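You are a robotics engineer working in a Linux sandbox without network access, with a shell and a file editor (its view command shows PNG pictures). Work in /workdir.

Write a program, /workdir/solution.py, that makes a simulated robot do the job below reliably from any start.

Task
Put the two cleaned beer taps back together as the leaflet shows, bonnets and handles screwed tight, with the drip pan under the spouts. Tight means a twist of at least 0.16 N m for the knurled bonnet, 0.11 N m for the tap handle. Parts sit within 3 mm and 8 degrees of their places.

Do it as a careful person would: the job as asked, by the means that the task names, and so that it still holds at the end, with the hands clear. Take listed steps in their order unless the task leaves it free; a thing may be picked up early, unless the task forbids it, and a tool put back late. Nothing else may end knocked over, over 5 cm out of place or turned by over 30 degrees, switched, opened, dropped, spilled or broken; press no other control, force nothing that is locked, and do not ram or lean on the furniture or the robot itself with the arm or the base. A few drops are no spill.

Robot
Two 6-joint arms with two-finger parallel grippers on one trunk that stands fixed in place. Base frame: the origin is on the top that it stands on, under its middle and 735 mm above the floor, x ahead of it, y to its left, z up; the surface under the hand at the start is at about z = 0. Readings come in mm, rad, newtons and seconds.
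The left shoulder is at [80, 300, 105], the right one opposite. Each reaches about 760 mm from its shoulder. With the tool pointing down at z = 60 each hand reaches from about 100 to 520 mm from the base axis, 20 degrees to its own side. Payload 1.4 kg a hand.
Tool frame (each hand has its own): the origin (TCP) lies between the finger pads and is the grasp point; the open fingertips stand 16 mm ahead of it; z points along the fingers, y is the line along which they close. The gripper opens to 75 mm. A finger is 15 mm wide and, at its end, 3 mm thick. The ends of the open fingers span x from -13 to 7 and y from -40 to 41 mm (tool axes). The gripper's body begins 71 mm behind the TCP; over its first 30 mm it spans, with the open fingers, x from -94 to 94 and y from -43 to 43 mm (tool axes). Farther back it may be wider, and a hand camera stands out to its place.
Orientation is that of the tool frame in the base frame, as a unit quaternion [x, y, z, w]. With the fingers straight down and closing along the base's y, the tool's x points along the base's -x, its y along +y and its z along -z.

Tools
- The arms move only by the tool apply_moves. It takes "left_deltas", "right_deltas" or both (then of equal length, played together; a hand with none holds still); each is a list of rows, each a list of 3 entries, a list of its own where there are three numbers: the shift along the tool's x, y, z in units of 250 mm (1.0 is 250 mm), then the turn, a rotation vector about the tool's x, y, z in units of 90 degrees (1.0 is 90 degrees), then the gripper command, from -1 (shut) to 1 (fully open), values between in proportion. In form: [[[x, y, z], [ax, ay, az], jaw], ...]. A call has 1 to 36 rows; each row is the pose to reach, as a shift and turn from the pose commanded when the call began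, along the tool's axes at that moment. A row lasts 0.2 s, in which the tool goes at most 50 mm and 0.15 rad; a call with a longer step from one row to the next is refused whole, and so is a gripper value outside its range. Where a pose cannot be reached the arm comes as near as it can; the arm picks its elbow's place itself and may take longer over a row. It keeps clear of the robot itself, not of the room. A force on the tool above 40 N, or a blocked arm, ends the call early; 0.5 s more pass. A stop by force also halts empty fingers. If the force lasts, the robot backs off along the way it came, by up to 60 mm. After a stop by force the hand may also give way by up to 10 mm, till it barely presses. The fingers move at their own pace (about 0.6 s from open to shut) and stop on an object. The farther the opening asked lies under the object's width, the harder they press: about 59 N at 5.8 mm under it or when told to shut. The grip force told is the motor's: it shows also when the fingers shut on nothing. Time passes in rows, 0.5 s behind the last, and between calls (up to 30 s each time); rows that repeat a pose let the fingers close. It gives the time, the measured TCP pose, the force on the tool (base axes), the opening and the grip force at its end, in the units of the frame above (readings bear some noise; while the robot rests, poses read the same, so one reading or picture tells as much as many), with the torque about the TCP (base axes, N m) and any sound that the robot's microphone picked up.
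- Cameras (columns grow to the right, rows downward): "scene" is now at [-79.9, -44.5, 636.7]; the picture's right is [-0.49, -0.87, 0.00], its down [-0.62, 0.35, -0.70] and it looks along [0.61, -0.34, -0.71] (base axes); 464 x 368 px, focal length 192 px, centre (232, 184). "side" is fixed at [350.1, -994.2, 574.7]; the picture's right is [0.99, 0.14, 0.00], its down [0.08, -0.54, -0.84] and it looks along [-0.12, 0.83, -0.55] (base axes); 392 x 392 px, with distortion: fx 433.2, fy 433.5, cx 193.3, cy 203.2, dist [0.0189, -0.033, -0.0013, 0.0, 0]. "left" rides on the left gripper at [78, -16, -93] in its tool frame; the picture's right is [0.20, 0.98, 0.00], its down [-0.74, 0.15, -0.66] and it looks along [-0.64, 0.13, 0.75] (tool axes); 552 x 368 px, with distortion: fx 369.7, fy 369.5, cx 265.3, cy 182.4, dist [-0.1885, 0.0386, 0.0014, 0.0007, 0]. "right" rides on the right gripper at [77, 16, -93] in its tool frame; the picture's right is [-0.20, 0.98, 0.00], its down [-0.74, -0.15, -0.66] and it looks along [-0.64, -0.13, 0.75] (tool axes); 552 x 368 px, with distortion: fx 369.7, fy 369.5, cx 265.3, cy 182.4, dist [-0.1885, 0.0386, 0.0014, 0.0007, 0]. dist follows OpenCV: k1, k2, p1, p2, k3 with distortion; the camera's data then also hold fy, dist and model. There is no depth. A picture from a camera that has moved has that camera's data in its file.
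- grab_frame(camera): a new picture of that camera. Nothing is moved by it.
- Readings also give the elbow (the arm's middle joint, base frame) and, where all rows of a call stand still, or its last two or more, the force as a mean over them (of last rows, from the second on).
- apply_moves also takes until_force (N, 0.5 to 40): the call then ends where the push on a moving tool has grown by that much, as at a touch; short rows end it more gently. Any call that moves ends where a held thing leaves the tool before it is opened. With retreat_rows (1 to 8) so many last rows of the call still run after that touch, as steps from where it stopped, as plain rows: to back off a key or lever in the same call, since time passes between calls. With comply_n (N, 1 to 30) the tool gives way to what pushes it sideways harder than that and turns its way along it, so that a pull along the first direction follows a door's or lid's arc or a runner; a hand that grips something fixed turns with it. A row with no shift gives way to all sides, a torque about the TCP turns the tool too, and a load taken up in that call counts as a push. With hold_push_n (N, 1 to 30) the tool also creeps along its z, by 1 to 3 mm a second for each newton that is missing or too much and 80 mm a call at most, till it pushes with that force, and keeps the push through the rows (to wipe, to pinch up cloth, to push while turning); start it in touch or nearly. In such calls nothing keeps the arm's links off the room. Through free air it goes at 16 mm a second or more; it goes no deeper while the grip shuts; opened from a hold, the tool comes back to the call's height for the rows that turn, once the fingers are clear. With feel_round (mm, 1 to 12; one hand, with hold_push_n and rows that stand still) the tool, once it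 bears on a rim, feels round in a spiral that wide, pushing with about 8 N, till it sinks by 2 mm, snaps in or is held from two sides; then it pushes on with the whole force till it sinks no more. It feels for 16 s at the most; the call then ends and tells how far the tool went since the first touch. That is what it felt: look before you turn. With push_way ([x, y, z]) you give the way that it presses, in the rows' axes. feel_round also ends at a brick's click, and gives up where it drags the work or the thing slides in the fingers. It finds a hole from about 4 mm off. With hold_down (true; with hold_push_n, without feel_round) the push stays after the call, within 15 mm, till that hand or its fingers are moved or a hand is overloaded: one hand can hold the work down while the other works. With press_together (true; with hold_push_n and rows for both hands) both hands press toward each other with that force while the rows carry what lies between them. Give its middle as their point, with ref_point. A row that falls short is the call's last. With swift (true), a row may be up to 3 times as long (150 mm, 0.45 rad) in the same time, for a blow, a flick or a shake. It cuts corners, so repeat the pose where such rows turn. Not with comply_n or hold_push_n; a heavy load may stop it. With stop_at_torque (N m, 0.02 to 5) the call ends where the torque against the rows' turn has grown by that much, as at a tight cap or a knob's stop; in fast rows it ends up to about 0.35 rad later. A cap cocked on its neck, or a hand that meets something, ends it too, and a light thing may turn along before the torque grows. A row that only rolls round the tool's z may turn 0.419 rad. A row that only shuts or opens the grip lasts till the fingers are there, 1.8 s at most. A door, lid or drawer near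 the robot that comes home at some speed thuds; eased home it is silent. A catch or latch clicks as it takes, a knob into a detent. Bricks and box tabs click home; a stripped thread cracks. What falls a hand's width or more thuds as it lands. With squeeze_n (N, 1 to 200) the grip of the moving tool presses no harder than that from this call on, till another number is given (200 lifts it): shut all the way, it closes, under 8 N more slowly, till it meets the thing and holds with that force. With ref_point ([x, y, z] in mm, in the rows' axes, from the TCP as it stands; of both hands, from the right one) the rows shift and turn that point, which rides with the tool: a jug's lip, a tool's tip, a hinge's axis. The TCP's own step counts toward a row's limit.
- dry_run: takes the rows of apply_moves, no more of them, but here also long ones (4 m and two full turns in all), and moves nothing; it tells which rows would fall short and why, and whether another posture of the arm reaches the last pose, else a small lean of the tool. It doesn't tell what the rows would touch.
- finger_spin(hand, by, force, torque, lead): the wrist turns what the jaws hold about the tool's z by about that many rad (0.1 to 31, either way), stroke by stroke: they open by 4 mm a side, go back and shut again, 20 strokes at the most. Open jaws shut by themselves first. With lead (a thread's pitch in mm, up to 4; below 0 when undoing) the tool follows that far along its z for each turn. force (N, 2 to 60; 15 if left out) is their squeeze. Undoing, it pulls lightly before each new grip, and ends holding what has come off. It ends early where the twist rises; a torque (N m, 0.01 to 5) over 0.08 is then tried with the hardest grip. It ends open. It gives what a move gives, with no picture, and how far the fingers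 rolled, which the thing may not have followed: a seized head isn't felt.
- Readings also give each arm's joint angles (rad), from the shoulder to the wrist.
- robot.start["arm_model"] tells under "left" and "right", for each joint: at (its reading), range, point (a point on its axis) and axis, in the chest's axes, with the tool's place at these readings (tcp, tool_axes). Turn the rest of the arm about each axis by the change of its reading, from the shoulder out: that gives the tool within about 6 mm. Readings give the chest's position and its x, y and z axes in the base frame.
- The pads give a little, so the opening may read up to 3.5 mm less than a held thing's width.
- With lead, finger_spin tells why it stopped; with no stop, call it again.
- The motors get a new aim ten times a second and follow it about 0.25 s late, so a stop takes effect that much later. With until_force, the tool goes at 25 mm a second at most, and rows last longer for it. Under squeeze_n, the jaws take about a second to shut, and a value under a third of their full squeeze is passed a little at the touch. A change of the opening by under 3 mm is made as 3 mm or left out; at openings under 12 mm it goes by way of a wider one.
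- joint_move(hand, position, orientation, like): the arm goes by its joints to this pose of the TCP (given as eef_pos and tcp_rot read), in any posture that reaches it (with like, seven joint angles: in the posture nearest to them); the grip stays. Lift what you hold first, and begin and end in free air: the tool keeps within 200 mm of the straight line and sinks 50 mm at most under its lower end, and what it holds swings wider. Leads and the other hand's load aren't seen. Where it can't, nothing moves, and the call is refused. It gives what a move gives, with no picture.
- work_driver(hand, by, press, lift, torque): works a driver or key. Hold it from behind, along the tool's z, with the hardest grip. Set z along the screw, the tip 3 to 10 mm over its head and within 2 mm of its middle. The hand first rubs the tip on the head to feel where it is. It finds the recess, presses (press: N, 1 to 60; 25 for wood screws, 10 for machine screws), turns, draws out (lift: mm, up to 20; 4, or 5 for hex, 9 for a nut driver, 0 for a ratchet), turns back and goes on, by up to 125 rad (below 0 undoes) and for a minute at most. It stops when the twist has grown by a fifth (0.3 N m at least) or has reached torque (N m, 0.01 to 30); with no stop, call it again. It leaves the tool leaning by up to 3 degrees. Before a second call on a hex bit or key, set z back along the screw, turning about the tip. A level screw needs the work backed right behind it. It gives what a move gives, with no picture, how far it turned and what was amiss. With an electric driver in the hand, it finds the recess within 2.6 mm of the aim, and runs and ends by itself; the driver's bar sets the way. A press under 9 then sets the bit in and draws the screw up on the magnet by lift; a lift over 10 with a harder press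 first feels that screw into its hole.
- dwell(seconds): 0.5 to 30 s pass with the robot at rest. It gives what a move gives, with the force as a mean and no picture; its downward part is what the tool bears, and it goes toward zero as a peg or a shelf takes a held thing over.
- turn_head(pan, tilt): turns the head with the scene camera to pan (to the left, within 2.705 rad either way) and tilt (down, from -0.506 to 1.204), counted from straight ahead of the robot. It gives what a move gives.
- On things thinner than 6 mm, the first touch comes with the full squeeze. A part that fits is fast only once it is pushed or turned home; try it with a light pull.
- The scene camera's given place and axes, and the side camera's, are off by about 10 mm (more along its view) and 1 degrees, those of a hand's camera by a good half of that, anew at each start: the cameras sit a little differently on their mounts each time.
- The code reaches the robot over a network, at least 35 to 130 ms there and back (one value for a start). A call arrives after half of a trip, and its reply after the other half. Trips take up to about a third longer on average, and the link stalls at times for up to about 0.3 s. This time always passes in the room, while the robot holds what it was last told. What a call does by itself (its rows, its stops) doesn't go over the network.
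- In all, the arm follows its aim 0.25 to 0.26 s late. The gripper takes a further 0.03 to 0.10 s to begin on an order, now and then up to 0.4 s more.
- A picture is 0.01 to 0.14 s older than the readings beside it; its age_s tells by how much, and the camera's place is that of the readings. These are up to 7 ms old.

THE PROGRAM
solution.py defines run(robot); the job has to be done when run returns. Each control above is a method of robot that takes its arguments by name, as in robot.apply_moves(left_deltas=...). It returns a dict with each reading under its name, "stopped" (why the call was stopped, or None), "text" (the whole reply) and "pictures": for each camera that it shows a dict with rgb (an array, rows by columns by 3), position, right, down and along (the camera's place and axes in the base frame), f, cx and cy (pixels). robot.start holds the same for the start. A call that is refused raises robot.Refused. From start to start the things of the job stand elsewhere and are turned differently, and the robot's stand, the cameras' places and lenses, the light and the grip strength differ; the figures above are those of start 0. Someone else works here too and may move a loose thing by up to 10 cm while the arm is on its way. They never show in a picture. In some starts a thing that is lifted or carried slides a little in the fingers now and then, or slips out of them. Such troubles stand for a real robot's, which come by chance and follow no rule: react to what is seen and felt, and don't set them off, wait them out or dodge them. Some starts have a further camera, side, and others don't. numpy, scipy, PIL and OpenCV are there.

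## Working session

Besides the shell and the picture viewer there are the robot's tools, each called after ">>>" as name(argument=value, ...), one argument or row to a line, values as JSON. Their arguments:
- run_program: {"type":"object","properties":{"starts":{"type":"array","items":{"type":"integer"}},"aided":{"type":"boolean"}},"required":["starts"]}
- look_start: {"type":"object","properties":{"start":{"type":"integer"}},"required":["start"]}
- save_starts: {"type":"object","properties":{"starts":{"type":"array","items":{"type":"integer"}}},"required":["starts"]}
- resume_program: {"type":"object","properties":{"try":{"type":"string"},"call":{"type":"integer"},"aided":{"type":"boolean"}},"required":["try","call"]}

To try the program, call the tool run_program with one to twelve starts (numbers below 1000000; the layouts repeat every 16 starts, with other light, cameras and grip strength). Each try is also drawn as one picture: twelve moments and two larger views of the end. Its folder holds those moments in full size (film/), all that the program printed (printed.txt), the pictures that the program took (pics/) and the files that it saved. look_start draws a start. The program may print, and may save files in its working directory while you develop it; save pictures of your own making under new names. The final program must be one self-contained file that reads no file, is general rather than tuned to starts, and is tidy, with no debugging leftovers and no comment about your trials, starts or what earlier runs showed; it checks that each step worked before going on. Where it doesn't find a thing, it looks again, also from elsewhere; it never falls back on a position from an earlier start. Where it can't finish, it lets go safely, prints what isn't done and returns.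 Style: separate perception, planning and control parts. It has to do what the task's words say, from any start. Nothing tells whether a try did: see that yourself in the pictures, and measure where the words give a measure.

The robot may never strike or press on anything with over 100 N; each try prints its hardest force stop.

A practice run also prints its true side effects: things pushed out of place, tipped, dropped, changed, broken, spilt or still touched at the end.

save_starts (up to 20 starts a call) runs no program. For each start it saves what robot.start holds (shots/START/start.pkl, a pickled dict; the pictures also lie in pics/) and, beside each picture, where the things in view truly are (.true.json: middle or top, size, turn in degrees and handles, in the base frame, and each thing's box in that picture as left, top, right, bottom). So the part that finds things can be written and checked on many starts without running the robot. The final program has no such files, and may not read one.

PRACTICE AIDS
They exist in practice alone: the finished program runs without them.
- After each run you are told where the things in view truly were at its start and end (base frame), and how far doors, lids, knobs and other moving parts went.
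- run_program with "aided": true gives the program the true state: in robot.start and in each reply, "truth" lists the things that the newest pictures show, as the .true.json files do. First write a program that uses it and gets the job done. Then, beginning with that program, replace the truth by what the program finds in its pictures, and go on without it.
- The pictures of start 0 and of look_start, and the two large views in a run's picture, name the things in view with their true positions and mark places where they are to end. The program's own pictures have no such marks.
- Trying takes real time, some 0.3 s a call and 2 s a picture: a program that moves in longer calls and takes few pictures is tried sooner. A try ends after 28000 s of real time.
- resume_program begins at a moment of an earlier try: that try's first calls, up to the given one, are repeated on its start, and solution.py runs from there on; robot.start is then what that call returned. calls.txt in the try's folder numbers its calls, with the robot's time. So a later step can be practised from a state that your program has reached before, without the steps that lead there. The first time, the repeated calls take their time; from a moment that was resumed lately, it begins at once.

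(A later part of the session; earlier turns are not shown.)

```bash
cd /workdir && cat src/70_steps.py src/80_job.py
```

```text
# ======================================================================================
# The steps of the leaflet
# ======================================================================================

PAN_TILT, PAN_LAID, PAN_PLACE = np.radians(25), -68.0, -48.3
TURNS = np.array([0.0, 0.5, -0.5, 1.0, -1.0])

# How high a part comes to rest when it is let go on a tap, and by how much that height and its tilt may be off.
RESTS = {"seal": (SOCKET_FLOOR, 0.3, 0.02), "lever": (BALL_IN_TAP, 0.5, 0.003), "ring": (RING_IN_TAP, 0.6, 0.02),
         "bonnet": (BONNET_ON_THREAD, 1.0, 0.02), "handle": (HANDLE_ON_THREAD, 1.5, 0.02)}

# The thread's lead, the part's height when it is home, the least twist in N m, and the turn in rad that is more than enough.
Thread = namedtuple("Thread", "lead home twist turn")
THREADS = {"bonnet": Thread(1.5, 123.6, 0.16, 36), "handle": Thread(1.25, 160.2, 0.11, 40)}
TWIST_MARGIN = 0.2


def on_axis(worker, side, height):
    return worker.stand.point(NECK_X, side * NECK_Y, height)


def in_stand(worker, thing):
    return inverse(worker.stand.pose) @ thing.pose


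def take_pan(worker):
    """Takes the pan across its middle. If it lies too near the stand for a finger, it is first drawn away by its rim."""
    pan = worker.find("pan")[0]
    bearing = worker.plan.bearing(pan.position)
    along = wrapped(heading(pan.pose) - bearing, np.pi)
    yaws = bearing + np.array([along, along - np.copysign(np.pi, along)])
    if worker.room_for(pan).stops_tips(by_tip(pan.point(z=grip_height(pan)), yaws[0], 0)):
        worker.take(pan, 0, yaws, 0.7, PLATE_TOP + 1.5 - grip_height(pan))
        worker.glide(shifted(worker.tool(), 18 * unit((pan.position - worker.stand.position) * [1, 1, 0])), 1.5)
        frame = worker.tool() @ worker.held.pose
        pan = worker.let_go(upright(frame[:3, 3] * [1, 1, 0], heading(frame)), (2, 2, *STANDING, 0.03))
        worker.rise(15)
    worker.take(pan, 0, yaws, 1.0)
    worker.rise(30)
    worker.look()


def bring_pan(worker):
    """Brings the pan onto the front of the plate, tilted so that the hand keeps clear of the spouts."""
    def laid(shift):
        frame = pose((PAN_LAID, 0, PLATE_TOP + (PAN_LAID - PLATE_FRONT) * np.tan(PAN_TILT) + 0.5), rotation([0, -PAN_TILT, 0]))
        options = [worker.stand.pose @ shifted(frame, shift) @ upright(0, yaw) @ inverse(worker.held.pose) for yaw in (np.pi / 2, -np.pi / 2)]
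        return max(options, key=lambda tool: -tool[:3, 0] @ worker.stand.pose[:3, 1])

    take_pan(worker)
    worker.travel(laid((-45, 0, 22)), pace=15)
    worker.look()
    worker.settle(laid((-18, 0, 7)), TIP, 1.5, 2.5)
    worker.look()
    worker.glide(laid((0, 0, 4)))
    worker.look()
    worker.trim(TIP, carry(laid((0, 0, 1)), TIP), 1.0, 1.5, 2)


def lay_pan(worker):
    """Lays the pan down at the stand. One that leaves the fingers early there may still be pushed to its place."""
    try:
        bring_pan(worker)
    except Trouble:
        if not worker.has_dropped_near(worker.stand.point(PAN_LAID), 55):
            raise
    frame = worker.stand.pose @ upright((PAN_LAID, 0, PLATE_TOP), np.pi / 2)
    worker.fitted["pan"] = worker.let_go(frame, (4, 4, 2, 0.03, 0.03, 0.04), worker.stand)
    worker.rise(22)


def shove(worker, facing, start, end):
    """Pushes with the ends of the shut fingers from one point to another. All is given in the stand's frame."""
    axes = rotation([0, -PAN_TILT, 0]) @ tool_pose(0, facing, 0)[:3, :3]

    def at(point):
        return worker.stand.pose @ pose(point - axes @ TIP, axes)

    way, aim, aloft = unit(end - start), end, start - 32 * axes[:, 2]
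    worker.travel(at(aloft))
    worker.look()
    worker.glide(at(start), 3)
    worker.settle(at(start), TIP, 1.0, 1.0)
    for _ in range(4):
        worker.glide(at(aim), 1.5)
        lack = (end - carry(inverse(worker.stand.pose) @ worker.tool(), TIP)) @ way
        if lack < 0.7:
            break
        aim = aim + way * min(lack, 4)
    worker.slide(at(end - 8 * way))
    worker.slide(at(end - 8 * way - 32 * axes[:, 2]))


def sight(worker):
    """A new view, with the camera's pose in the stand's frame."""
    view = worker.look()
    return view, inverse(worker.stand.pose) @ worker.world.camera(view)


def measure_pan(worker):
    """The pose of the laid pan in the stand's frame, seen from both sides."""
    pan = worker.fitted["pan"]
    worker.world.loosen(pan, (6, 3, 2, 0.03, 0.02, 0.04))
    for distance in (112, 130):
        sights = []
        for across in (-20, 20):
            worker.travel(worker.stand.pose @ by_tip((-distance, across, 85), 0, np.radians(10)), 0)
            sights.append(sight(worker))
        fit = pan_at_stand(sights)
        if fit.score > 0.45:
            worker.world.remove(pan)
            pan.pose = worker.stand.pose @ fit.pose
            worker.world.add(pan, (0.5, 0.5, 0.3, 0.005, 0.005, 0.01), worker.stand)
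            return fit.pose
    worker.miss(pan)


def push_pan(worker):
    """Pushes the pan to the middle between the rails and back under the spouts."""
    for slack in np.arange(1.3, 2.4, 0.15):
        frame = measure_pan(worker)
        x, y, z = frame[:3, 3]
        if z < 3:
            del worker.fitted["pan"]
            raise Trouble("the pan lies before the plate")
        if lean(frame) > 0.15:
            shove(worker, np.pi / 2, np.array([x - 36, y, 8]), np.array([PLATE_FRONT - 8, y, 8]))
        elif abs(y) > slack + 0.3 or z > PLATE_TOP + 2:
            side = np.sign(y)
            end = np.array([x - 8, side * (PAN_SIZE[0] / 2 + 6.5), PLATE_TOP + 14])
            shove(worker, side * np.pi / 2, end + [0, y + side * 7, 0], end)
        elif x < PAN_PLACE - slack or abs(wrapped(heading(frame) - np.pi / 2, np.pi)) > 0.05:
            end = np.array([PAN_PLACE - PAN_SIZE[1] / 2 - 2.6, 0, PLATE_TOP + 8])
            shove(worker, np.pi / 2, end + [x - PAN_PLACE - 8, 0, 0], end)
        else:
            return
        worker.world.loosen(worker.stand, (0.5, 0.5, 0, 0, 0, 0.003), worker.fitted.values())
    raise Trouble("the pan did not get to its place")


def take_for_tap(worker, kind, side, highest, wish):
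    """Takes a round part, leaning the tool as it must to hold the part at the highest level. Returns the tool's pose there."""
    plan, top = worker.plan, on_axis(worker, side, highest + max(GRIPS[kind].height, 0))
    pitch = plan.least_pitch(lambda pitch: [by_tip(top, plan.bearing(top), pitch)], np.radians(wish))
    part = worker.nearest(kind, top)
    worker.take(part, pitch, plan.bearing(part.position) + TURNS, 0.45 if kind in ("seal", "ring") else 0.7)
    worker.rise(20)
    worker.look()
    return tool_pose(top, plan.bearing(top), pitch)


def come_over(worker, place, rise):
    """Carries the load to just above its place, with a look on the way."""
    worker.travel(shifted(place(), UP * (rise + 15) - 35 * level(worker.plan.bearing(place()[:3, 3]))))
    worker.look()
    worker.travel(shifted(place(), UP * rise), pace=10)
    worker.look()


def put_on_tap(bring, worker, side):
    """Brings a part to a tap and lets it go. One that leaves the fingers early, right over the tap, may have landed well all the same."""
    try:
        bring(worker, side)
    except Trouble:
        if not worker.has_dropped_near(on_axis(worker, side, 0), 25):
            raise
    kind = worker.taken_from.kind
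    height, spread, tilt = RESTS[kind]
    worker.fitted[kind, side] = worker.let_go(upright(on_axis(worker, side, height)), (0.3, 0.3, spread, tilt, tilt, 1e-3), worker.stand)


def sights_of_tap(worker, side):
    """Looks at the neck of a tap from one side after another."""
    worker.rise(8)
    for turn in (0, 0.45 * side, -0.3 * side):
        yaw = worker.plan.bearing(on_axis(worker, side, 0)) + turn
        worker.travel(by_tip(on_axis(worker, side, NECK_TOP + 40) - 35 * level(yaw), yaw, np.radians(12)), 50)
        yield sight(worker)


def inspect(kind, worker, side):
    """Makes sure that a part shows where it was left on a tap."""
    part = worker.fitted[kind, side]
    if not any(part.shows() for _ in sights_of_tap(worker, side)):
        worker.miss(part)


def bring_seal(worker, side):
    tool = take_for_tap(worker, "seal", side, NECK_TOP + 10, 4)

    def over_rim(tool):
        return (carry(tool, TIP) - on_axis(worker, side, NECK_TOP))[2]

    def place():
        flush = holding(worker.held, tool, on_axis(worker, side, NECK_TOP))
        return shifted(flush, UP * max(0, 1 - over_rim(flush)))

    view = worker.look()
    if not shows_red(view.picture, view.mount, worker.held.pose, view.fingers):
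        worker.lose()
        raise Trouble("the seal is not in the fingers")
    come_over(worker, place, 12)
    worker.line_up(place, 0, (6, 3), 0.35)
    worker.dip(TIP, over_rim(worker.tool()))


def seat_seal(worker, side):
    """Makes sure that the seal lies on the floor of the socket; one that hangs askew is poked down with the shut fingers."""
    def poking(depth):
        return by_tip(on_axis(worker, side, NECK_TOP - depth), worker.plan.bearing(on_axis(worker, side, 0)) + turn, np.radians(12))

    for turn in (0, 0.8, -0.8):
        state = next(filter(None, (seal_in_socket(*each, side) for each in sights_of_tap(worker, side))), None)
        if state == "seated":
            return
        if state is None:
            worker.miss(worker.fitted["seal", side])
        worker.travel(poking(-15), 0)
        worker.look()
        worker.settle(poking(-5), TIP, 0.6, 1.5)
        worker.glide(poking(9))
        worker.glide(poking(-8))
    raise Trouble("the seal hangs askew in its socket")


def lift_lever(worker):
    """Lifts the held lever out of its holder and sees which way its tongue stands."""
    lever, sights = worker.held, []
    for _ in range(6):
        worker.rise(max(8, HOLDER_TOP + 4 - worker.height_of(LEVER_FOOT)))
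        view = worker.look()
        if worker.height_of(LEVER_FOOT) > HOLDER_TOP - 2:
            sights.append((view, lever.pose))
        if len(sights) == 3:
            lever.kind, lever.pose = "keyed lever", lever.pose @ upright(0, turn_of_tongue(sights))
            return
    raise Trouble("the lever does not come out of its holder")


def take_lever(worker, side, pitch):
    """Takes a lever with its tongue along the fingers' blades, as the slot will need it."""
    lever, yaws = worker.nearest("lever", on_axis(worker, side, 0)), [heading(worker.stand.pose)]
    for _ in range(3):
        worker.take(lever, pitch, yaws)
        lift_lever(worker)
        turn = wrapped(heading(worker.tool() @ worker.held.pose) - heading(worker.tool()), np.pi)
        if abs(turn) < 0.4:
            return
        tip = lever.point(z=GRIPS["lever"].height)
        yaw, *yaws = worker.plan.change_of_grip(tip, turn, pitch, Room(worker.world.things, GRIPS["lever"].opening))
        worker.taken_with = by_tip(tip, yaw, pitch)
        lever = worker.put_back()
    raise Trouble("the lever's tongue could not be turned along the slot")


def bring_lever(worker, side):
    plan, slot = worker.plan, heading(worker.stand.pose)
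    pitch = plan.least_pitch(lambda pitch: [by_tip(on_axis(worker, side, NECK_TOP + 40), slot + turn, pitch) for turn in (-0.45, 0, 0.45)], np.radians(8))

    def place():
        tool = holding(worker.held, tool_pose(0, slot, pitch), on_axis(worker, side, SOCKET_FLOOR - LEVER_FOOT))
        frame = tool @ worker.held.pose
        return turned(tool, frame[:3, 3], UP * wrapped(heading(worker.stand.pose) - heading(frame), np.pi))

    take_lever(worker, side, pitch)
    come_over(worker, place, 26)
    worker.insert(place, LEVER_FOOT, 20, 0.3, SOCKET_FLOOR - LEVER_FOOT - BALL_IN_TAP, KEYED_ASIDES)


def pass_over_stem(worker, tool, side, spot, clear, across):
    """Brings the hole at a spot of the load over the end of the lever's stem, from this far above."""
    lever = worker.fitted["lever", side]

    def place():
        return holding(worker.held, tool, lever.point(z=LEVER_TOP) - UP * spot)

    come_over(worker, place, clear + 5)
    worker.insert(place, spot, clear, across, BALL_IN_TAP + LEVER_TOP - HANDLE_ON_THREAD)


def bring_ring(worker, side):
    tool = take_for_tap(worker, "ring", side, BALL_IN_TAP + LEVER_TOP + 14, 8)
    pass_over_stem(worker, tool, side, 0, 8, 0.4)
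    worker.glide(holding(worker.held, tool, on_axis(worker, side, NECK_TOP + 8)), 1.5)
    worker.look()


def bring_bonnet(worker, side):
    tool = take_for_tap(worker, "bonnet", side, BALL_IN_TAP + LEVER_TOP + 12, 8)

    def place():
        return holding(worker.held, tool, on_axis(worker, side, NECK_TOP - 1))

    pass_over_stem(worker, tool, side, BONNET_CEILING, 22, 0.6)
    worker.insert(place, 0, 8, 0.4, NECK_TOP - BONNET_ON_THREAD)


def bring_handle(worker, side):
    tool = take_for_tap(worker, "handle", side, BALL_IN_TAP + LEVER_TOP + 16, 20)
    pass_over_stem(worker, tool, side, 0, 8, 0.4)


def screw_tight(kind, worker, side):
    """Turns a part down its thread stroke by stroke, until the twist has grown well beyond what is asked."""
    part, thread, grip, servo = worker.fitted[kind, side], THREADS[kind], GRIPS[kind], worker.servo

    def tip():
        return on_axis(worker, side, in_stand(worker, part)[2, 3] + grip.height)

    others = [thing for thing in worker.world.things if thing is not worker.stand and thing not in near(worker.world.things, tip(), 30)]
    pitch, last, first = worker.plan.widest_stroke(tip(), Room(others, grip.opening))
    yaw, twists, growth = worker.plan.bearing(tip()), [], 0.0
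    worker.travel(by_tip(tip(), yaw, pitch), grip.opening, 10)
    for _ in range(int(thread.turn / (first - last)) + 1):
        worker.world.loosen(part, (0, 0, 0.5, 0.005, 0.005, 0))
        worker.look()
        if np.linalg.norm(tip() - carry(worker.tool(), TIP)) > 2.5:
            servo.shake_to(worker.reach(by_tip(tip(), yaw, pitch), servo.joints), rows=8)
        spot, force = tip(), None
        while yaw - last > 0.04 and growth < thread.twist + TWIST_MARGIN:
            seated = growth > 0.09
            if force != (2 if seated else 1) * grip.force:
                force = (2 if seated else 1) * grip.force
                servo.grip(0, force)
                if servo.opening < grip.width - 5:
                    worker.miss(part)
            angle = min(0.025 if seated else 0.47, yaw - last)
            sink = UP * thread.lead * angle / (2 * np.pi)
            worker.swing(by_tip(spot, yaw, pitch), spot, -angle, sink[2])
            yaw, spot = yaw - angle, spot - sink
            twists.append(servo.reading("torque")[2])
            growth = twists[-1] - min(np.median(twists), 0.22)
        if growth >= thread.twist + TWIST_MARGIN:
            break
        servo.grip(grip.opening)
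        worker.swing(by_tip(spot, yaw, pitch), spot, first - yaw)
        yaw = first
    else:
        raise Trouble(f"the {kind} did not get tight")
    servo.rest()
    servo.grip(grip.opening)
    worker.world.loosen(part, (0, 0, 0.5, 0.005, 0.005, 0))
    worker.look()
    worker.rise(grip.clear / 2)
    if in_stand(worker, part)[2, 3] > thread.home + 1.5:
        raise Trouble(f"the {kind} is stuck before it is home")
# ======================================================================================
# The job
# ======================================================================================

MOST_TRIES = 5
TAPS = {"right": -1, "left": 1}


def leaflet():
    """The tasks in their order: a name, the key of the part, and the steps that put it in place and finish it."""
    tasks = [("drip pan", "pan", lay_pan, push_pan)]
    steps = (("seal", bring_seal, seat_seal),
             ("lever", bring_lever, partial(inspect, "lever")),
             ("ring", bring_ring, partial(inspect, "ring")),
             ("bonnet", bring_bonnet, partial(screw_tight, "bonnet")),
             ("handle", bring_handle, partial(screw_tight, "handle")))
    for (kind, bring, finish), (tap, side) in product(steps, TAPS.items()):
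        tasks.append((f"{kind} of the {tap} tap", (kind, side), partial(put_on_tap, bring, side=side), partial(finish, side=side)))
    return tasks


def carry_out(worker, key, put, finish):
    """Does one task, beginning anew after trouble."""
    for tries_left in reversed(range(MOST_TRIES)):
        try:
            if key not in worker.fitted:
                put(worker)
            finish(worker)
            return
        except Trouble:
            if not tries_left:
                raise
            worker.recover()


def withdraw(worker):
    """Leaves the hand empty and well away from the taps."""
    try:
        worker.recover()
        worker.travel(worker.plan.outlook(worker.plan.bearing(worker.stand.position) - 0.5, 200, 200, 20), FULL_OPENING)
    except (Trouble, worker.servo.robot.Refused) as trouble:
        worker.servo.grip(FULL_OPENING)
        print(f"The hand could not withdraw: {trouble}.")


def run(robot):
    tasks, worker = leaflet(), None
    try:
        worker = Worker(robot)
        worker.survey()
        while tasks:
            carry_out(worker, *tasks[0][1:])
            tasks.pop(0)
        print("Both taps are put together and the drip pan is in place.")
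    except (Trouble, robot.Refused) as trouble:
        print(f"Stopped because {trouble}. Not done: {', '.join(task[0] for task in tasks)}.")
    if worker:
        withdraw(worker)
```

```bash
cd /workdir && cat src/34_world.py src/35_judge.py
```

```text
# ======================================================================================
# Perception: where the things are, and what the arm's errors are
# ======================================================================================

STANDING = (0.1, 0.002, 0.002)
GOOD_MATCH = 0.5


class Thing:
    """A thing of some kind with its pose; match and seen tell how it showed in the last picture."""

    def __init__(self, kind, frame):
        self.kind, self.pose = kind, frame
        self.match, self.seen, self.sightings = 0.0, 0, 0

    @property
    def position(self):
        return self.pose[:3, 3]

    def point(self, x=0.0, y=0.0, z=0.0):
        return carry(self.pose, [x, y, z])

    def shows(self):
        return self.seen >= 10 and self.match >= GOOD_MATCH


class View:
    """A hand camera picture with the arm's state, and the pixels that the hand and its load cover."""

    def __init__(self, picture, joints, sense, mount, opening):
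        self.picture, self.joints, self.sense, self.mount, self.opening = picture, joints, sense, mount, opening
        self.by_side = {side: silhouette(picture, mount, finger_hulls(opening, [side]), 3) for side in (1, -1)}
        self.fingers = self.covered = self.by_side[1] | self.by_side[-1]

    def behind_fingers(self, outline):
        """Which points of an outline in the tool frame the fingers may hide; one hides nothing on the camera's side of its pad."""
        columns, rows = outline.pixels.astype(int).T
        return np.any([mask[rows, columns] & (np.maximum(side * outline.points[:, 1], side * self.mount[1, 3]) > self.opening / 2 - 1)
                       for side, mask in self.by_side.items()], axis=0)


def outline_of(picture, camera, placed, covered=None, blockers=(), spacing=4):
    """The outline of (kind, pose) pairs, less what they, the blockers and the covered pixels hide."""
    eye = camera[:3, 3]
    points, tangents, owners, solids = [np.zeros((0, 3))], [np.zeros((0, 3))], [np.zeros(0, int)], []
    for index, (kind, frame) in enumerate(list(placed) + list(blockers)):
        local_eye = carry(inverse(frame), eye)
        for solid in SOLIDS[kind]:
            way = carry(frame, solid.centre) - eye
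            distance = np.linalg.norm(way)
            if way @ camera[:3, 2] < 0.65 * distance - solid.radius:
                continue
            solids.append((solid, frame, way))
            if index < len(placed):
                spots, ways = solid.edges(local_eye, spacing * distance / picture.focal[0])
                points.append(carry(frame, spots))
                tangents.append(ways @ frame[:3, :3].T)
                owners.append(np.full(len(spots), index))
    outline = Outline(picture, camera, np.vstack(points), np.vstack(tangents), np.concatenate(owners))
    outline.keep(unit(outline.points - eye) @ camera[:3, 2] > 0.65).keep_seen(picture, covered)
    rays, hidden = unit(outline.points - eye), np.zeros(len(outline), bool)
    for solid, frame, way in solids:
        near = ~hidden & (way @ way - (rays @ way) ** 2 < solid.radius ** 2)
        if near.any():
            back = inverse(frame)
            hidden[near] = solid.hides(carry(back, outline.points[near]), carry(back, eye))
    return outline.keep(~hidden)


def point_weights(outline, kinds):
    """Neighbouring edge points err alike, so each thing counts as a limited number of them."""
    counts = np.bincount(outline.owners, minlength=len(kinds))
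    limits = np.array([{"stand": 90, "pan": 50}.get(kind, 25) for kind in kinds])
    return np.minimum(1, limits / np.maximum(counts, 1))[outline.owners]


class World:
    """A Kalman filter over the arm's errors and the poses of the things."""

    def __init__(self, arm):
        self.arm, self.things = arm, []
        self.covariance = np.diag(arm.spread ** 2)
        self.last_joints = arm.chain.rest

    def slot(self, thing):
        start = len(self.arm.errors) + 6 * self.things.index(thing)
        return slice(start, start + 6)

    def of_kind(self, kind):
        return [thing for thing in self.things if thing.kind == kind]

    def spread(self, thing):
        return np.sqrt(np.diag(self.covariance)[self.slot(thing)])

    def _following(self, thing, leader):
        """The twist of a thing per twist of another one that carries it."""
        matrix = np.eye(6)
        matrix[:3, 3:] = cross(np.eye(3), thing.position - leader.position).T
        return matrix

    def add(self, thing, spread, on=None):
        size = len(self.covariance)
        grow = np.vstack([np.eye(size), np.zeros((6, size))])
        if on is not None:
            grow[size:, self.slot(on)] = self._following(thing, on)
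        self.covariance = grow @ self.covariance @ grow.T
        self.covariance[size:, size:] += np.diag(np.square(spread))
        self.things.append(thing)
        return thing

    def remove(self, thing):
        kept = np.delete(np.arange(len(self.covariance)), self.slot(thing))
        self.covariance = self.covariance[np.ix_(kept, kept)]
        self.things.remove(thing)

    def loosen(self, thing, spread, riders=()):
        """Allows for a move of the thing, and of those that ride on it."""
        moves = np.zeros((len(self.covariance), 6))
        for each in (thing, *riders):
            moves[self.slot(each)] = self._following(each, thing) * spread
        self.covariance += moves @ moves.T

    def _let_drift(self, joints):
        """The arm's unexplained errors change as it moves."""
        travel = np.abs(joints - self.last_joints)
        kept = np.full(6, 0.96 * np.exp(-travel.max() / 0.3))
        kept[0] *= np.exp(-travel[0] / 0.01)
        slot = self.arm.slot["drift"]
        self.arm.errors[slot] *= kept
        self.covariance[slot] *= kept[:, None]
        self.covariance[:, slot] *= kept
        self.covariance[slot, slot] += np.diag((1 - kept ** 2) * self.arm.spread[slot] ** 2)
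        self.last_joints = joints

    def camera(self, view):
        return self.arm.camera(view.joints, view.sense)[0]

    def _outline(self, view, things, change):
        count = len(self.arm.errors)
        before = self.arm.errors
        self.arm.errors = before + change[:count]
        camera, twists = self.arm.camera(view.joints, view.sense)
        self.arm.errors = before
        placed = [(thing.kind, nudged(thing.pose, change[self.slot(thing)])) for thing in things]
        others = [(thing.kind, thing.pose) for thing in self.things if thing not in things]
        outline = outline_of(view.picture, camera, placed, view.covered, others)
        motion = np.zeros((len(outline), len(change)))
        motion[:, :count] = -outline.motion(camera[:3, 3]) @ twists
        for index, thing in enumerate(things):
            own = outline.owners == index
            motion[own, self.slot(thing)] = outline.motion(placed[index][1][:3, 3])[own]
        return outline, motion, point_weights(outline, [thing.kind for thing in things])

    def _fit(self, view, things, covariance):
        """The score of the best fit under this covariance, and what fit_to_edges tells of it."""
        def outline_at(change):
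            return self._outline(view, things, change)

        start = np.zeros(len(covariance))
        outline, motion, weights = outline_at(start)
        spread = np.percentile(np.sqrt(((motion @ covariance) * motion).sum(1)), 80) if len(outline) >= 10 else 0
        for reach, rolls in ((min(60, int(3 * spread)), np.arange(-4, 5) * 0.025), (10, (-0.015, 0, 0.015))) if spread > 5 else ():
            if len(outline) >= 10:
                start += change_for(best_shift(view.picture, outline, reach, view.covered, rolls), motion, covariance)
                outline, motion, weights = outline_at(start)
        for _ in range(int(spread > 1.5) + int(spread > 5)):
            if len(outline) >= 10:
                start += search_edges(view.picture, outline, motion, weights, covariance)
                outline, motion, weights = outline_at(start)
        change, covariance, outline, trust = fit_to_edges(outline_at, view.picture, covariance, (1.4, 0.8), start)
        weights = point_weights(outline, [thing.kind for thing in things])
        return trust @ weights / (weights.sum() + 5), change, covariance, outline, trust

    def _doubted(self):
        """The covariance if the arm's errors were much less well known than the pictures so far suggest."""
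        covariance, count = self.covariance.copy(), len(self.arm.errors)
        covariance[:count, :count] += np.diag((0.25 * self.arm.spread) ** 2)
        return covariance

    def observe(self, view, things=None):
        """Corrects the estimate by the edges of these things. Those that don't fit the picture are left out."""
        self._let_drift(view.joints)
        things = list(self.things if things is None else things)
        fit = self._fit(view, things, self.covariance)
        if fit[0] < 0.68 and len(fit[3]) > 100:
            fit = max(fit, self._fit(view, things, self._doubted()), key=lambda each: each[0] + 0.04 * (each is fit))
        while True:
            _, change, covariance, outline, trust = fit
            for index, thing in enumerate(things):
                own = outline.owners == index
                thing.seen, thing.match = own.sum(), trust[own].mean() if own.any() else 0.0
            fitting = [thing for thing in things if thing.seen < 10 or thing.shows()]
            if len(fitting) == len(things):
                break
            if not fitting:
                return
            things = fitting
            fit = self._fit(view, things, self.covariance)
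        self.arm.errors = self.arm.errors + change[:len(self.arm.errors)]
        for thing in self.things:
            thing.pose = nudged(thing.pose, change[self.slot(thing)])
        self.covariance = (covariance + covariance.T) / 2


# ======================================================================================
# Perception: the part in the hand, and how parts sit
# ======================================================================================

Fit = namedtuple("Fit", "score match seen pose covariance")


def fit_shape(picture, outline_for, frame, pivot, covariance, search=True):
    """The pose near a frame at which outline_for(pose) suits the picture best. The covariance is of a twist about the pivot."""
    def moved(change):
        return shifted(turned(frame, pivot, change[3:]), change[:3])

    def outline_at(change):
        outline = outline_for(moved(change))
        return outline, outline.motion(pivot + change[:3]), point_weights(outline, ["part"])

    start = np.zeros(6)
    outline, motion, weights = outline_at(start)
    if search and len(outline) >= 10:
        start = search_edges(picture, outline, motion, weights, covariance)
    change, left, _, trust = fit_to_edges(outline_at, picture, covariance, (1.5, 0.8), start)
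    outline = outline_for(moved(change))
    if min(len(outline), len(trust)) < 10:
        return Fit(0.0, 0.0, 0, frame, covariance)
    return Fit(clarity_near(picture, outline, 0) - 0.012 * change @ np.linalg.solve(covariance, change), trust.mean(), len(trust), moved(change), left)


class Load(Thing):
    """The part in the hand, with its pose in the tool frame. It may sink between the pads, or be pushed askew."""

    PLAY = np.diag([0.6, 0.15, 0.6, 0.007, 0.018, 0.007]) ** 2
    ASKEW = np.diag([1.2, 0.2, 1.5, 0.02, 0.1, 0.02]) ** 2

    def __init__(self, kind, frame, grip_point):
        """The part as it stood between the open fingers; the pads centre it and lay its axis in their plane."""
        squared = turned(frame, grip_point, cross(frame[:3, 2], unit(frame[:3, 2] * [1, 0, 1])))
        super().__init__(kind, shifted(squared, [0, -grip_point[1], 0]))
        self.grip_point, self.covariance = grip_point * [1, 0, 1], self.PLAY

    def hulls(self):
        return [carry(self.pose, solid.corners()) for solid in SOLIDS[self.kind]]

    def observe(self, view, down, blockers):
        """Corrects the pose by the picture, allowing for a slip if that suits it clearly better. All is in the tool frame."""
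        def outline_for(frame):
            outline = outline_of(view.picture, view.mount, [(self.kind, frame)], None, blockers, 3)
            return outline.keep(~view.behind_fingers(outline))

        def fit_after(sink, doubt, search=True):
            fit = fit_shape(view.picture, outline_for, shifted(self.pose, sink * down[:3]), self.grip_point, self.covariance + doubt, search)
            return fit._replace(score=fit.score - (sink / 36) ** 2)

        down = np.r_[down * [1, 0, 1], 0, 0, 0]
        steady = fit_after(0, self.PLAY / 16, False)
        slips = [fit_after(sink, self.PLAY * sink / 2 + 2 * np.outer(down, down)) for sink in (2, 5, 8, 11)] + [fit_after(0, self.ASKEW)]
        slipped = max(slips, key=lambda fit: fit.score)
        fit = slipped if slipped.score > 1.2 * steady.score + 0.03 else steady
        self.match, self.seen = fit.match, fit.seen
        if self.shows():
            self.pose, self.covariance = fit.pose, fit.covariance
        view.covered = view.fingers | silhouette(view.picture, view.mount, self.hulls(), 3)


def turn_of_tongue(sights):
    """The turn about its stem at which the held lever's tongue shows best. Sights are views with the lever's pose in the tool frame."""
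    def clarity(view, frame, yaw):
        outline = outline_of(view.picture, view.mount, [("tongue", frame @ upright(0, yaw))], view.fingers, [("lever", frame)], 2)
        return clarity_near(view.picture, outline, 1.5)

    yaws = np.radians(np.arange(-90, 90, 3))
    scores = np.array([sum(clarity(*each, yaw) for each in sights) for yaw in yaws])
    return yaws[sum(np.roll(scores, shift) for shift in range(-3, 4)).argmax()]


def pan_poses():
    """The ways in which the pan may lie at the stand, in its frame, each with its play to the side."""
    roll = np.arctan2(RAIL_TOP - PLATE_TOP, PAN_SIZE[0])
    for side in (1, -1):
        for x in range(-84, -46, 4):
            yield pose((x, 2 * side, PLATE_TOP)), 1.5
            for y in (5, 10):
                yield pose((x, y * side, (PLATE_TOP + RAIL_TOP) / 2), rotation([side * roll, 0, 0])), 2.0
        for gap in range(22, 48, 5):
            yield pose((PLATE_FRONT - gap, 3 * side, 0), rotation([0, -np.arctan2(PLATE_TOP, gap), 0])) @ pose((PAN_SIZE[1] / 2, 0, 0)), 2.5
            yield pose((PLATE_FRONT - gap - 4, 3 * side, 0)), 2.5


def pan_at_stand(sights):
    """How the pan lies: on the plate, with one end on a rail, leaning on the plate's edge, or before it.

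    Sights are views with the camera's pose in the stand's frame.
    """
    results = []
    for frame, play in pan_poses():
        fit, scores = Fit(0, 0, 0, frame @ upright(0, np.pi / 2), np.diag([2.0, play, 0.3, 0.003, 0.005, 0.03]) ** 2), []
        for view, camera in sights:
            def outline_for(frame):
                return outline_of(view.picture, camera, [("pan", frame)], view.covered, [("stand", np.eye(4))])

            fit = fit_shape(view.picture, outline_for, fit.pose, fit.pose[:3, 3], fit.covariance + np.diag([0.3] * 3 + [0.002] * 3) ** 2)
            scores.append(fit.score)
        results.append(fit._replace(score=np.mean(scores)))
    return max(results, key=lambda fit: fit.score)


def shows_red(picture, camera, frame, covered, solids=()):
    """Whether the face of a seal at this pose is red, where neither the covered pixels nor the solids hide it."""
    face = carry(frame, circle(7.4, 4, 36))
    for solid in solids:
        face = face[~solid.hides(face, camera[:3, 3])]
    logs = np.log(picture.sharp + 6)
    redness = sample(logs[..., 0] - logs[..., 1], picture, picture.project(camera, face), covered)
    return (redness > 0.5).sum() > max(4, np.isfinite(redness).sum() / 2)


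def seal_in_socket(view, camera, side):
    """Tells whether a tap's seal shows "seated" or "askew", else None. The camera is given in the stand's frame."""
    def clarity(frame):
        outline = outline_of(view.picture, camera, [("seal", frame)], view.covered, [("stand", np.eye(4))], 2)
        return clarity_near(view.picture, outline, 1) * min(1, len(outline) / 25)

    def is_red(frame):
        return shows_red(view.picture, camera, frame, view.covered, SOLIDS["stand"])

    seated = pose((NECK_X, side * NECK_Y, SOCKET_FLOOR))
    askew = max((seated @ pose(UP * (8.8 * np.sin(tilt) + 1.2) + level(way), rotation(-tilt * level(way + np.pi / 2))) @ pose((0, 0, -2))
                 for tilt, way in product((0.45, 0.55, 0.65), np.arange(16) * np.pi / 8)), key=clarity)
    if clarity(askew) > max(0.48, clarity(seated)) and is_red(askew):
        return "askew"
    return "seated" if is_red(seated) else None
```

```bash
cd /workdir && cat src/36_search.py src/40_plan.py
```

```text
# ======================================================================================
# Perception: searching by colour
# ======================================================================================

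def ramp(values, low, high):
    return np.clip((values - low) / (high - low), 0, 1)


def sample(image, picture, pixels, covered=None):
    """The image's values at these pixels; NaN where they can't be seen."""
    columns, rows = np.moveaxis(np.clip(pixels + 0.5, 0, picture.size - 1).astype(int), -1, 0)
    seen = picture.holds(pixels, 1)
    if covered is not None:
        seen &= ~covered[rows, columns]
    values = image[rows, columns]
    return np.where(seen.reshape(seen.shape + (1,) * (values.ndim - seen.ndim)), values, np.nan)


def mean_seen(values, share=0.6):
    """The mean over the last axis; NaN where too few values were seen."""
    count = np.isfinite(values).sum(-1)
    return np.where(count >= share * values.shape[-1], np.nansum(values, -1) / np.maximum(count, 1), np.nan)


def board_grid(board, step, margin=0.0):
    half = np.array(BOARD_SIZE[:2]) / 2 + margin
    return carry(board, grid(np.arange(-half[0], half[0], step), np.arange(-half[1], half[1], step)))


def colour_cues(picture, camera, board, covered=None):
    """Maps from 0 to 1 of the things' colours, judged against the grey of the board."""
    logs = np.log(picture.sharp + 6)
    greys = sample(logs, picture, picture.project(camera, board_grid(board, 8, -25)), covered)
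    greys = greys[np.isfinite(greys[:, 0])]
    if len(greys) < 10:
        return None
    logs = logs - np.median(greys, axis=0)
    light, red, yellow = logs.mean(2), logs[..., 0] - logs[..., 1], logs[..., 1] - logs[..., 2]
    return {
        "red": ramp(red - np.maximum(yellow, 0), 0.35, 0.65),
        "white": ramp(light, 0.15, 0.35) * ramp(red + yellow, 0.55, 0.4),
        "brass": ramp(yellow - 0.5 * red, 0.35, 0.55),
        "dark wood": ramp(red, 0.2, 0.32) * ramp(red, 0.85, 0.65) * ramp(yellow - red, 0.1, -0.02) * ramp(light, 0.1, -0.15),
        "light wood": ramp(yellow, 0.1, 0.18) * ramp(red, 0.05, 0.11) * ramp(red + yellow, 0.7, 0.55) * ramp(light, -1.05, -0.8),
        "dark": ramp(light, -0.4, -0.8) * ramp(np.hypot(red, yellow), 0.3, 0.2),
        "grey": ramp(np.hypot(red, yellow), 0.2, 0.1) * ramp(light, 0.45, 0.25) * ramp(light, -1.3, -0.9),
    }


def best_places(scores, places, least, apart, most=4):
    scores, found = np.nan_to_num(scores, nan=-1.0), []
    while len(found) < most and len(scores) and scores.max() > least:
        best = scores.argmax()
        found.append((scores[best], places[best]))
        scores = np.where(np.linalg.norm(places - places[best], axis=1) < apart, -1.0, scores)
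    return found


def contrast(cue, picture, camera, places, inside, outside, covered=None):
    """For a shape at each place: how much more of the cue lies on its inside points than on those around it."""
    means = [mean_seen(sample(cue, picture, picture.project(camera, places[:, None] + points), covered)) for points in (inside, outside)]
    return means[0] - means[1]


def find_board_and_stand(picture):
    """The rough poses of the board and the stand in the work frame, from an overview picture; or None."""
    camera = shifted(picture.told_pose, -UP * BOARD_SIZE[2])
    logs = np.log(cv2.GaussianBlur(picture.rgb, (0, 0), 1.2) + 6)
    greyness = np.clip(logs[..., 2] - logs[..., 0], -0.6, 0.1)

    def border(inset):
        x, y = np.array(BOARD_SIZE[:2]) / 2 - inset
        return np.vstack([grid([-x, x], np.linspace(-y, y, 9)), grid(np.linspace(-x, x, 6)[1:-1], [-y, y])])

    def best_pose(cue, places, yaws, inside, outside):
        scores = np.array([contrast(cue, picture, camera, places, carry(upright(0, yaw), inside), carry(upright(0, yaw), outside)) for yaw in yaws])
        yaw, place = np.unravel_index(np.nan_to_num(scores, nan=-1.0).argmax(), scores.shape)
        return scores[yaw, place], upright(places[place], yaws[yaw])

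    yaws = np.radians(np.arange(-48, 49, 6))
    _, board = best_pose(greyness, grid(np.arange(200, 601, 20), np.arange(-600, 601, 20)), yaws, border(30), border(-30))
    near = np.arange(-32, 33, 4)
    score, board = best_pose(greyness, board[:3, 3] + grid(near, near), heading(board) + np.radians(np.arange(-6, 7)), border(8), border(-8))
    cues = colour_cues(picture, camera, board)
    if not score > 0.1 or cues is None:
        return None
    places = board_grid(board, 3, -50)
    brass = np.vstack([grid([55], np.linspace(-68, 68, 8), 100), np.linspace([50, 0, 30], [50, 0, 75], 5)])
    places = places[mean_seen(sample(cues["brass"], picture, picture.project(camera, places[:, None] + brass))) > 0.25]
    score, stand = best_by_edges(picture, camera, "stand", places, heading(board) + np.radians(np.arange(-30, 31, 3)))
    return (board, stand) if score > 0.2 else None


def best_by_edges(picture, camera, kind, places, yaws, covered=None):
    """The score and the pose, among these places and headings, at which a thing's edges suit the picture best."""
    best = (0.0, None)
    middle = places.mean(0) if len(places) else None
    for yaw in yaws if len(places) else ():
        frame = upright(middle, yaw)
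        eye = carry(inverse(frame), camera[:3, 3])
        points, tangents = (np.vstack(each) for each in zip(*[solid.edges(eye, 3.0) for solid in SOLIDS[kind]]))
        shown = ~np.any([solid.hides(points, eye) for solid in SOLIDS[kind]], axis=0)
        thinned = slice(None, None, max(1, shown.sum() // 120))
        points, tangents = points[shown][thinned] @ frame[:3, :3].T, unit(tangents[shown][thinned]) @ frame[:3, :3].T
        pixels = picture.project(camera, places[:, None] + points)
        normals = (picture.project(camera, places[:, None] + points + tangents) - pixels)[..., ::-1] * [1, -1]
        scores = picture.edge_score(pixels, normals, covered)
        if scores.max() > best[0]:
            best = (scores.max(), upright(places[scores.argmax()], yaw))
    return best


# For each small part: its colour, points within it, points on the board around it, and the height of its base.
PATTERNS = {
    "seal": ("red", circle(7.4, 3.5), circle(17, 0), PEG_TOP),
    "ring": ("white", circle(6.7, 5.5), circle(17, 0), PEG_TOP),
    "bonnet": ("brass", np.vstack([circle(13, 19), circle(13, 3)]), circle(32, 8), 0.0),
    "holder": ("light wood", np.vstack([circle(11.5, 15), circle(10, 3)]), circle(26, 7), 0.0),
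    "handle": ("dark wood", np.vstack([circle(6, z, 4) for z in (26, 36, 46, 56)]), circle(22, 4), 0.0),
}


def candidates(kind, view, camera, board, cues):
    """The poses at which the picture may show a thing of this kind, the likeliest first."""
    def share(colour, points):
        pixels = view.picture.project(camera, places[:, None] + points)
        return mean_seen(sample(cues[colour], view.picture, pixels, view.covered))

    if kind == "pan":
        places = board_grid(board, 3, 5)
        places = places[share("dark", circle(14, 12)) > 0.25]
        places = places[share("grey", circle(48, 5)) > 0.4]
        score, frame = best_by_edges(view.picture, camera, kind, places, np.radians(np.arange(-90, 90, 4)), view.covered)
        return [frame] if score > 0.4 else []
    colour, inside, outside, height = PATTERNS[kind]
    places = board_grid(board, 2.5, -15 if kind == "holder" else 10) + UP * height
    places = places[share(colour, inside[::3]) > 0.3]
    places = places[share("grey", outside) > 0.55]
    scores = share(colour, inside) - share(colour, outside)
    if kind == "handle":
        ferrule = share("brass", circle(5, 6, 6))
        scores = np.minimum(scores, ferrule) + 0.1 * (scores + ferrule)
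    return [upright(place) for _, place in best_places(scores, places, 0.45, 25)]


def near(things, position, reach):
    return [thing for thing in things if np.linalg.norm((thing.position - position)[:2]) < reach]


def discover_levers(world, view):
    """Looks for levers that stand in the holders in view."""
    for holder in world.of_kind("holder"):
        if holder.shows() and not near(world.of_kind("lever"), holder.position, 15):
            lever = world.add(Thing("lever", upright(holder.point(z=BALL_IN_HOLDER))), (0.4, 0.4, 0.3, 0.03, 0.03, 1e-3), holder)
            world.observe(view, [lever])
            if not (lever.shows() and lever.match > 0.6):
                world.remove(lever)
    for lever in world.of_kind("lever"):
        lever.sightings += lever.shows()


def discover(world, view, board, kinds):
    """Searches the view for things of these kinds: a known one gains a sighting, a new one joins the world."""
    camera = world.camera(view)
    cues = colour_cues(view.picture, camera, board, view.covered)
    if cues is None:
        return
    for stand in world.of_kind("stand"):
        steel = silhouette(view.picture, camera, [carry(stand.pose, solid.corners()) for solid in SOLIDS["stand"]], 2)
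        for colour in set(cues) - {"red", "grey"}:
            cues[colour][steel] = 0

    for kind in kinds:
        if kind == "lever":
            discover_levers(world, view)
            continue
        for frame in candidates(kind, view, camera, board, cues):
            known = [thing for thing in near(world.of_kind(kind), frame[:3, 3], 8) if thing.shows()]
            if not known:
                height = 4.0 if kind in ("seal", "ring") else STANDING[0]
                new = world.add(Thing(kind, frame), (4, 4, height, *STANDING[1:], 0.06 if kind == "pan" else 1e-3))
                world.observe(view, [new])
                rivals = near([thing for thing in world.things if thing is not new], new.position, 70 if kind == "pan" else 18)
                rivals = [thing for thing in rivals if thing.kind == kind or (kind != "pan" and thing.kind not in ("stand", "lever", "peg"))]
                wins = new.shows() and new.match > max([0.7] + [thing.match + 0.04 for thing in rivals])
                for thing in rivals if wins else [new]:
                    world.remove(thing)
                known = [new] if wins else []
            for thing in known:
                thing.sightings += 1


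# ======================================================================================
# Planning
# ======================================================================================

def tool_pose(position, yaw, pitch):
    """The tool pointing down, its fingertips swung forward by the pitch, facing along the yaw."""
    return pose(position, rotation(UP * yaw) @ rotation([0, -pitch, 0]) @ np.diag([-1.0, 1.0, -1.0]))


def by_tip(tip, yaw, pitch):
    """The tool pose that has the middle of the fingertips' ends at this point."""
    tool = tool_pose(tip, yaw, pitch)
    return shifted(tool, -tool[:3, :3] @ TIP)


SKINS = {kind: np.vstack([solid.skin() for solid in solids]) for kind, solids in SOLIDS.items()}
DIRECTIONS = unit(np.delete(np.indices((3, 3, 3)).reshape(3, -1).T - 1.0, 13, axis=0))
TRAVEL_GAP = 14.0


def leaned(tool, pivot, bearing, angle):
    """The tool swung about the pivot so that it points farther out along the bearing."""
    return turned(tool, pivot, -angle * level(bearing + np.pi / 2))


def holding(load, tool, position, axis=UP):
    """The tool pose nearest to the given one that has its load at this position, along this axis."""
    present = (tool @ load.pose)[:3, 2]
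    tool = turned(tool, tool[:3, 3], unit(cross(present, axis)) * np.arccos(np.clip(present @ axis, -1, 1)))
    return shifted(tool, position - carry(tool, load.position))


class Room:
    """Tells how far the hand and its load keep from the things and the board."""

    def __init__(self, things, opening, load=None):
        self.things, self.points = things, np.vstack([carry(thing.pose, SKINS[thing.kind]) for thing in things])
        self.tips = grid([-7, 0, 8], np.outer([1, -1], [opening / 2 - 0.5, opening / 2 + 5]).ravel(), TIP[2])
        pieces = finger_hulls(opening) + [WRIST.corners(), HAND_CAMERA.corners()] + (load.hulls() if load else [])
        pieces += [(FINGER_BASE.corners() + [0, opening / 2, 0]) * [1, side, 1] for side in (1, -1)]
        self.corners = np.vstack(pieces)
        self.pieces = []
        for piece in pieces:
            normals = np.unique(np.vstack([ConvexHull(piece).equations[:, :3], DIRECTIONS]).round(3), axis=0)
            self.pieces.append((piece.min(0) - 30, piece.max(0) + 30, normals, (piece @ normals.T).max(0)))

    def gap(self, tool):
        local = carry(inverse(tool), self.points)
        local = local[(np.abs(local) < 220).all(1)]
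        gap = min(30.0, carry(tool, self.corners)[:, 2].min())
        for low, high, normals, extents in self.pieces:
            near = local[((local > low) & (local < high)).all(1)]
            if len(near):
                gap = min(gap, (near @ normals.T - extents).max(1).min())
        return gap

    def stops_tips(self, tool):
        """Whether a fingertip lies in or under a thing."""
        tips, sky = carry(tool, self.tips), tool[:3, 3] + 1000 * UP
        return any(solid.hides(carry(inverse(thing.pose), tips), carry(inverse(thing.pose), sky)).any()
                   for thing in near(self.things, sky, 190) for solid in SOLIDS[thing.kind])


class Planner:
    """Turns true tool poses into joint angles and finds ways between them."""

    def __init__(self, world):
        self.world, self.arm, self.chain = world, world.arm, world.arm.chain
        self.foot = self.chain.pivots[0] * [1, 1, 0]

    def bearing(self, point):
        return np.arctan2(point[1] - self.foot[1], point[0] - self.foot[0])

    def joints_for(self, tool, guess=None, margin=0.025):
        """The joint angles for this pose, or None if it is out of reach."""
        if guess is None:
            bearing = self.bearing(tool[:3, 3])
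            roll = wrapped(bearing - np.arctan2(tool[1, 1], tool[0, 1]) + np.pi / 2)
            guess = self.arm.USUAL_POSTURE + [bearing, 0, 0, 0, 0, roll]
        joints = self.chain.solve(tool, guess, self.arm.forward)
        return joints if joints is not None and self.chain.margin(joints) >= margin and self._spares_itself(joints) else None

    def _spares_itself(self, joints):
        tool, pivots, _ = self.chain.forward(joints)
        trunk = np.vstack([np.linspace(self.foot, pivots[1], 5), np.linspace(pivots[1], pivots[2], 12)])
        return np.linalg.norm(trunk - carry(tool, self.arm.mount[:3, 3]), axis=1).min() > 90

    def nearest(self, tool, margin=0.05):
        """Joint angles for this position, with the tool leaned no more than its reach requires; or None."""
        for angle in sorted(np.radians(np.arange(-20, 41, 2)), key=abs):
            joints = self.joints_for(leaned(tool, tool[:3, 3], self.bearing(tool[:3, 3]), angle), margin=margin)
            if joints is not None:
                return joints
        return None

    def _ways_out(self, joints):
        """Ways from a pose into free air: none, straight up, and up and back toward the arm's foot."""
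        tool = self.arm.forward(joints)[0]
        outward = level(self.bearing(tool[:3, 3]))
        back = -outward * max(0.0, (tool[:3, 3] - self.foot) @ outward - 200)
        lists = [[UP * rise] for rise in (25, 60, 100, 150, 200)]
        lists += [[UP * rise, UP * rise + back] for rise in (25, 70, 120)] + [[back], [back, back + UP * 110]]
        ways = [[self.nearest(shifted(tool, shift)) for shift in shifts] for shifts in lists]
        return [[joints]] + [[joints] + way for way in ways if all(stop is not None for stop in way)]

    def route(self, start, goal, room):
        """The shortest clear way between two postures, as a list of postures after the first."""
        ends = [(tool[:3, 3], room.gap(tool) - 1.5) for tool in (self.arm.forward(joints)[0] for joints in (start, goal))]
        known = {}

        def is_free(joints, widening):
            tool = self.arm.forward(joints)[0]
            return room.gap(tool) >= min(TRAVEL_GAP, *(gap + widening * np.linalg.norm(tool[:3, 3] - end) for end, gap in ends))

        def is_clear(first, second, widening):
            key = (id(first), id(second), widening)
            if key not in known:
                steps = np.linspace(first, second, 2 + int(np.abs(second - first).max() / 0.03))
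                known[key] = all(is_free(joints, widening) for joints in steps)
            return known[key]

        if is_clear(start, goal, 0.15):
            return [goal]
        ways_in = self._ways_out(goal)
        ways = [out + back[::-1] for out in self._ways_out(start) for back in ways_in]
        ways.sort(key=lambda way: np.abs(np.diff(way, axis=0) * [1.5, 1.5, 1, 0.5, 0.5, 0.3]).max(1).sum())
        for widening in (0.15, 0.03):
            for way in ways:
                if all(is_clear(first, second, widening) for first, second in zip(way, way[1:])):
                    return way[1:]
        raise Trouble("there is no clear way")

    def least_pitch(self, tools_at, wish):
        """The smallest pitch from the wish on at which all of tools_at(pitch) are within reach."""
        for pitch in wish + np.radians(np.arange(0, 40)):
            if all(self.joints_for(tool, margin=0.045) is not None for tool in tools_at(pitch)):
                return pitch
        raise Trouble("a place is out of reach")

    def widest_stroke(self, tip, room):
        """The pitch at which the tool swings farthest about the vertical through this tip, and the least and most yaw."""
        def limit(pitch, sense):
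            yaw = None
            for trial in self.bearing(tip) + sense * np.arange(0, 1.35, 0.1):
                tool = by_tip(tip, trial, pitch)
                if self.joints_for(tool, margin=0.06) is None or room.gap(tool) < 10:
                    break
                yaw = trial
            return yaw

        options = [(pitch, limit(pitch, -1), limit(pitch, 1)) for pitch in np.radians(np.arange(8, 41, 4))]
        options = [option for option in options if option[1] is not None]
        if not options:
            raise Trouble("there is no room to turn the hand")
        return max(options, key=lambda option: option[2] - option[1] - 2.2 * option[0])

    def ease(self, tip, yaw, pitch, room):
        """How freely the tool comes down to this tip; minus infinity where it can't."""
        tools = [by_tip(tip + UP * rise, yaw, pitch) for rise in (0, 15, 40)]
        postures, gaps = [self.joints_for(tool, margin=0.06) for tool in tools], [room.gap(tool) for tool in tools]
        if any(joints is None for joints in postures) or min(gaps) < -2 or room.stops_tips(tools[0]):
            return -np.inf
        return np.minimum(gaps, 12).sum() + 40 * min(0.14, *map(self.chain.margin, postures))

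    def roomiest(self, tip, yaws, pitch, room):
        """The yaw with which the tool comes down to this tip most freely; the earlier ones are preferred."""
        merits = [self.ease(tip, yaw, pitch, room) - 0.5 * index for index, yaw in enumerate(yaws)]
        if max(merits) == -np.inf:
            raise Trouble("there is no room for the hand")
        return yaws[np.argmax(merits)]

    def change_of_grip(self, tip, turn, pitch, room):
        """The yaws at which to leave a thing at this tip and to take it again, so that the grip turns by this much or half a turn less."""
        starts = self.bearing(tip) + np.arange(-1.5, 1.51, 0.1)
        pairs = [(yaw, yaw + change) for yaw in starts for change in (turn, turn - np.copysign(np.pi, turn))]
        return max(pairs, key=lambda pair: min(self.ease(tip, yaw, pitch, room) - abs(yaw - self.bearing(tip)) for yaw in pair))

    def outlook(self, bearing, distance, height, pitch):
        return tool_pose(self.foot + distance * level(bearing) + UP * height, bearing, np.radians(pitch))

    def survey(self, board, stand, rise=0):
        """Poses for looking over the board, from the stand outward to either end."""
        ends = sorted(self.bearing(carry(board, [0, side * BOARD_SIZE[1] / 2, 0])) for side in (1, -1))
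        middle = self.bearing(stand[:3, 3])
        outward = [np.linspace(middle, end, 4)[1:] for end in (ends[1] - 0.1, ends[0] + 0.05)]
        stops = [(middle, 205, 16), (middle, 165, 6)]
        for bearings in outward:
            stops += [(bearing, 205, 18) for bearing in bearings] + [(bearing + 0.1, 165, 6) for bearing in bearings[::-1]]
        return [self.outlook(bearing, 215 - rise / 2, height + rise, pitch) for bearing, height, pitch in stops]

    def around(self, point):
        """Poses for looking at the board around a point, less those that are out of reach or leave the hand no room."""
        room, bearing = Room(self.world.things, FULL_OPENING), self.bearing(point)
        stops = [tool_pose(point * [1, 1, 0] - back * level(bearing + turn) + UP * 140, bearing + turn, np.radians(6))
                 for turn, back in ((0, 60), (0, 130), (1, 60), (-1, 60), (0, -10))]
        return [stop for stop in stops if room.gap(stop) > TRAVEL_GAP and self.joints_for(stop, margin=0.05) is not None]
```

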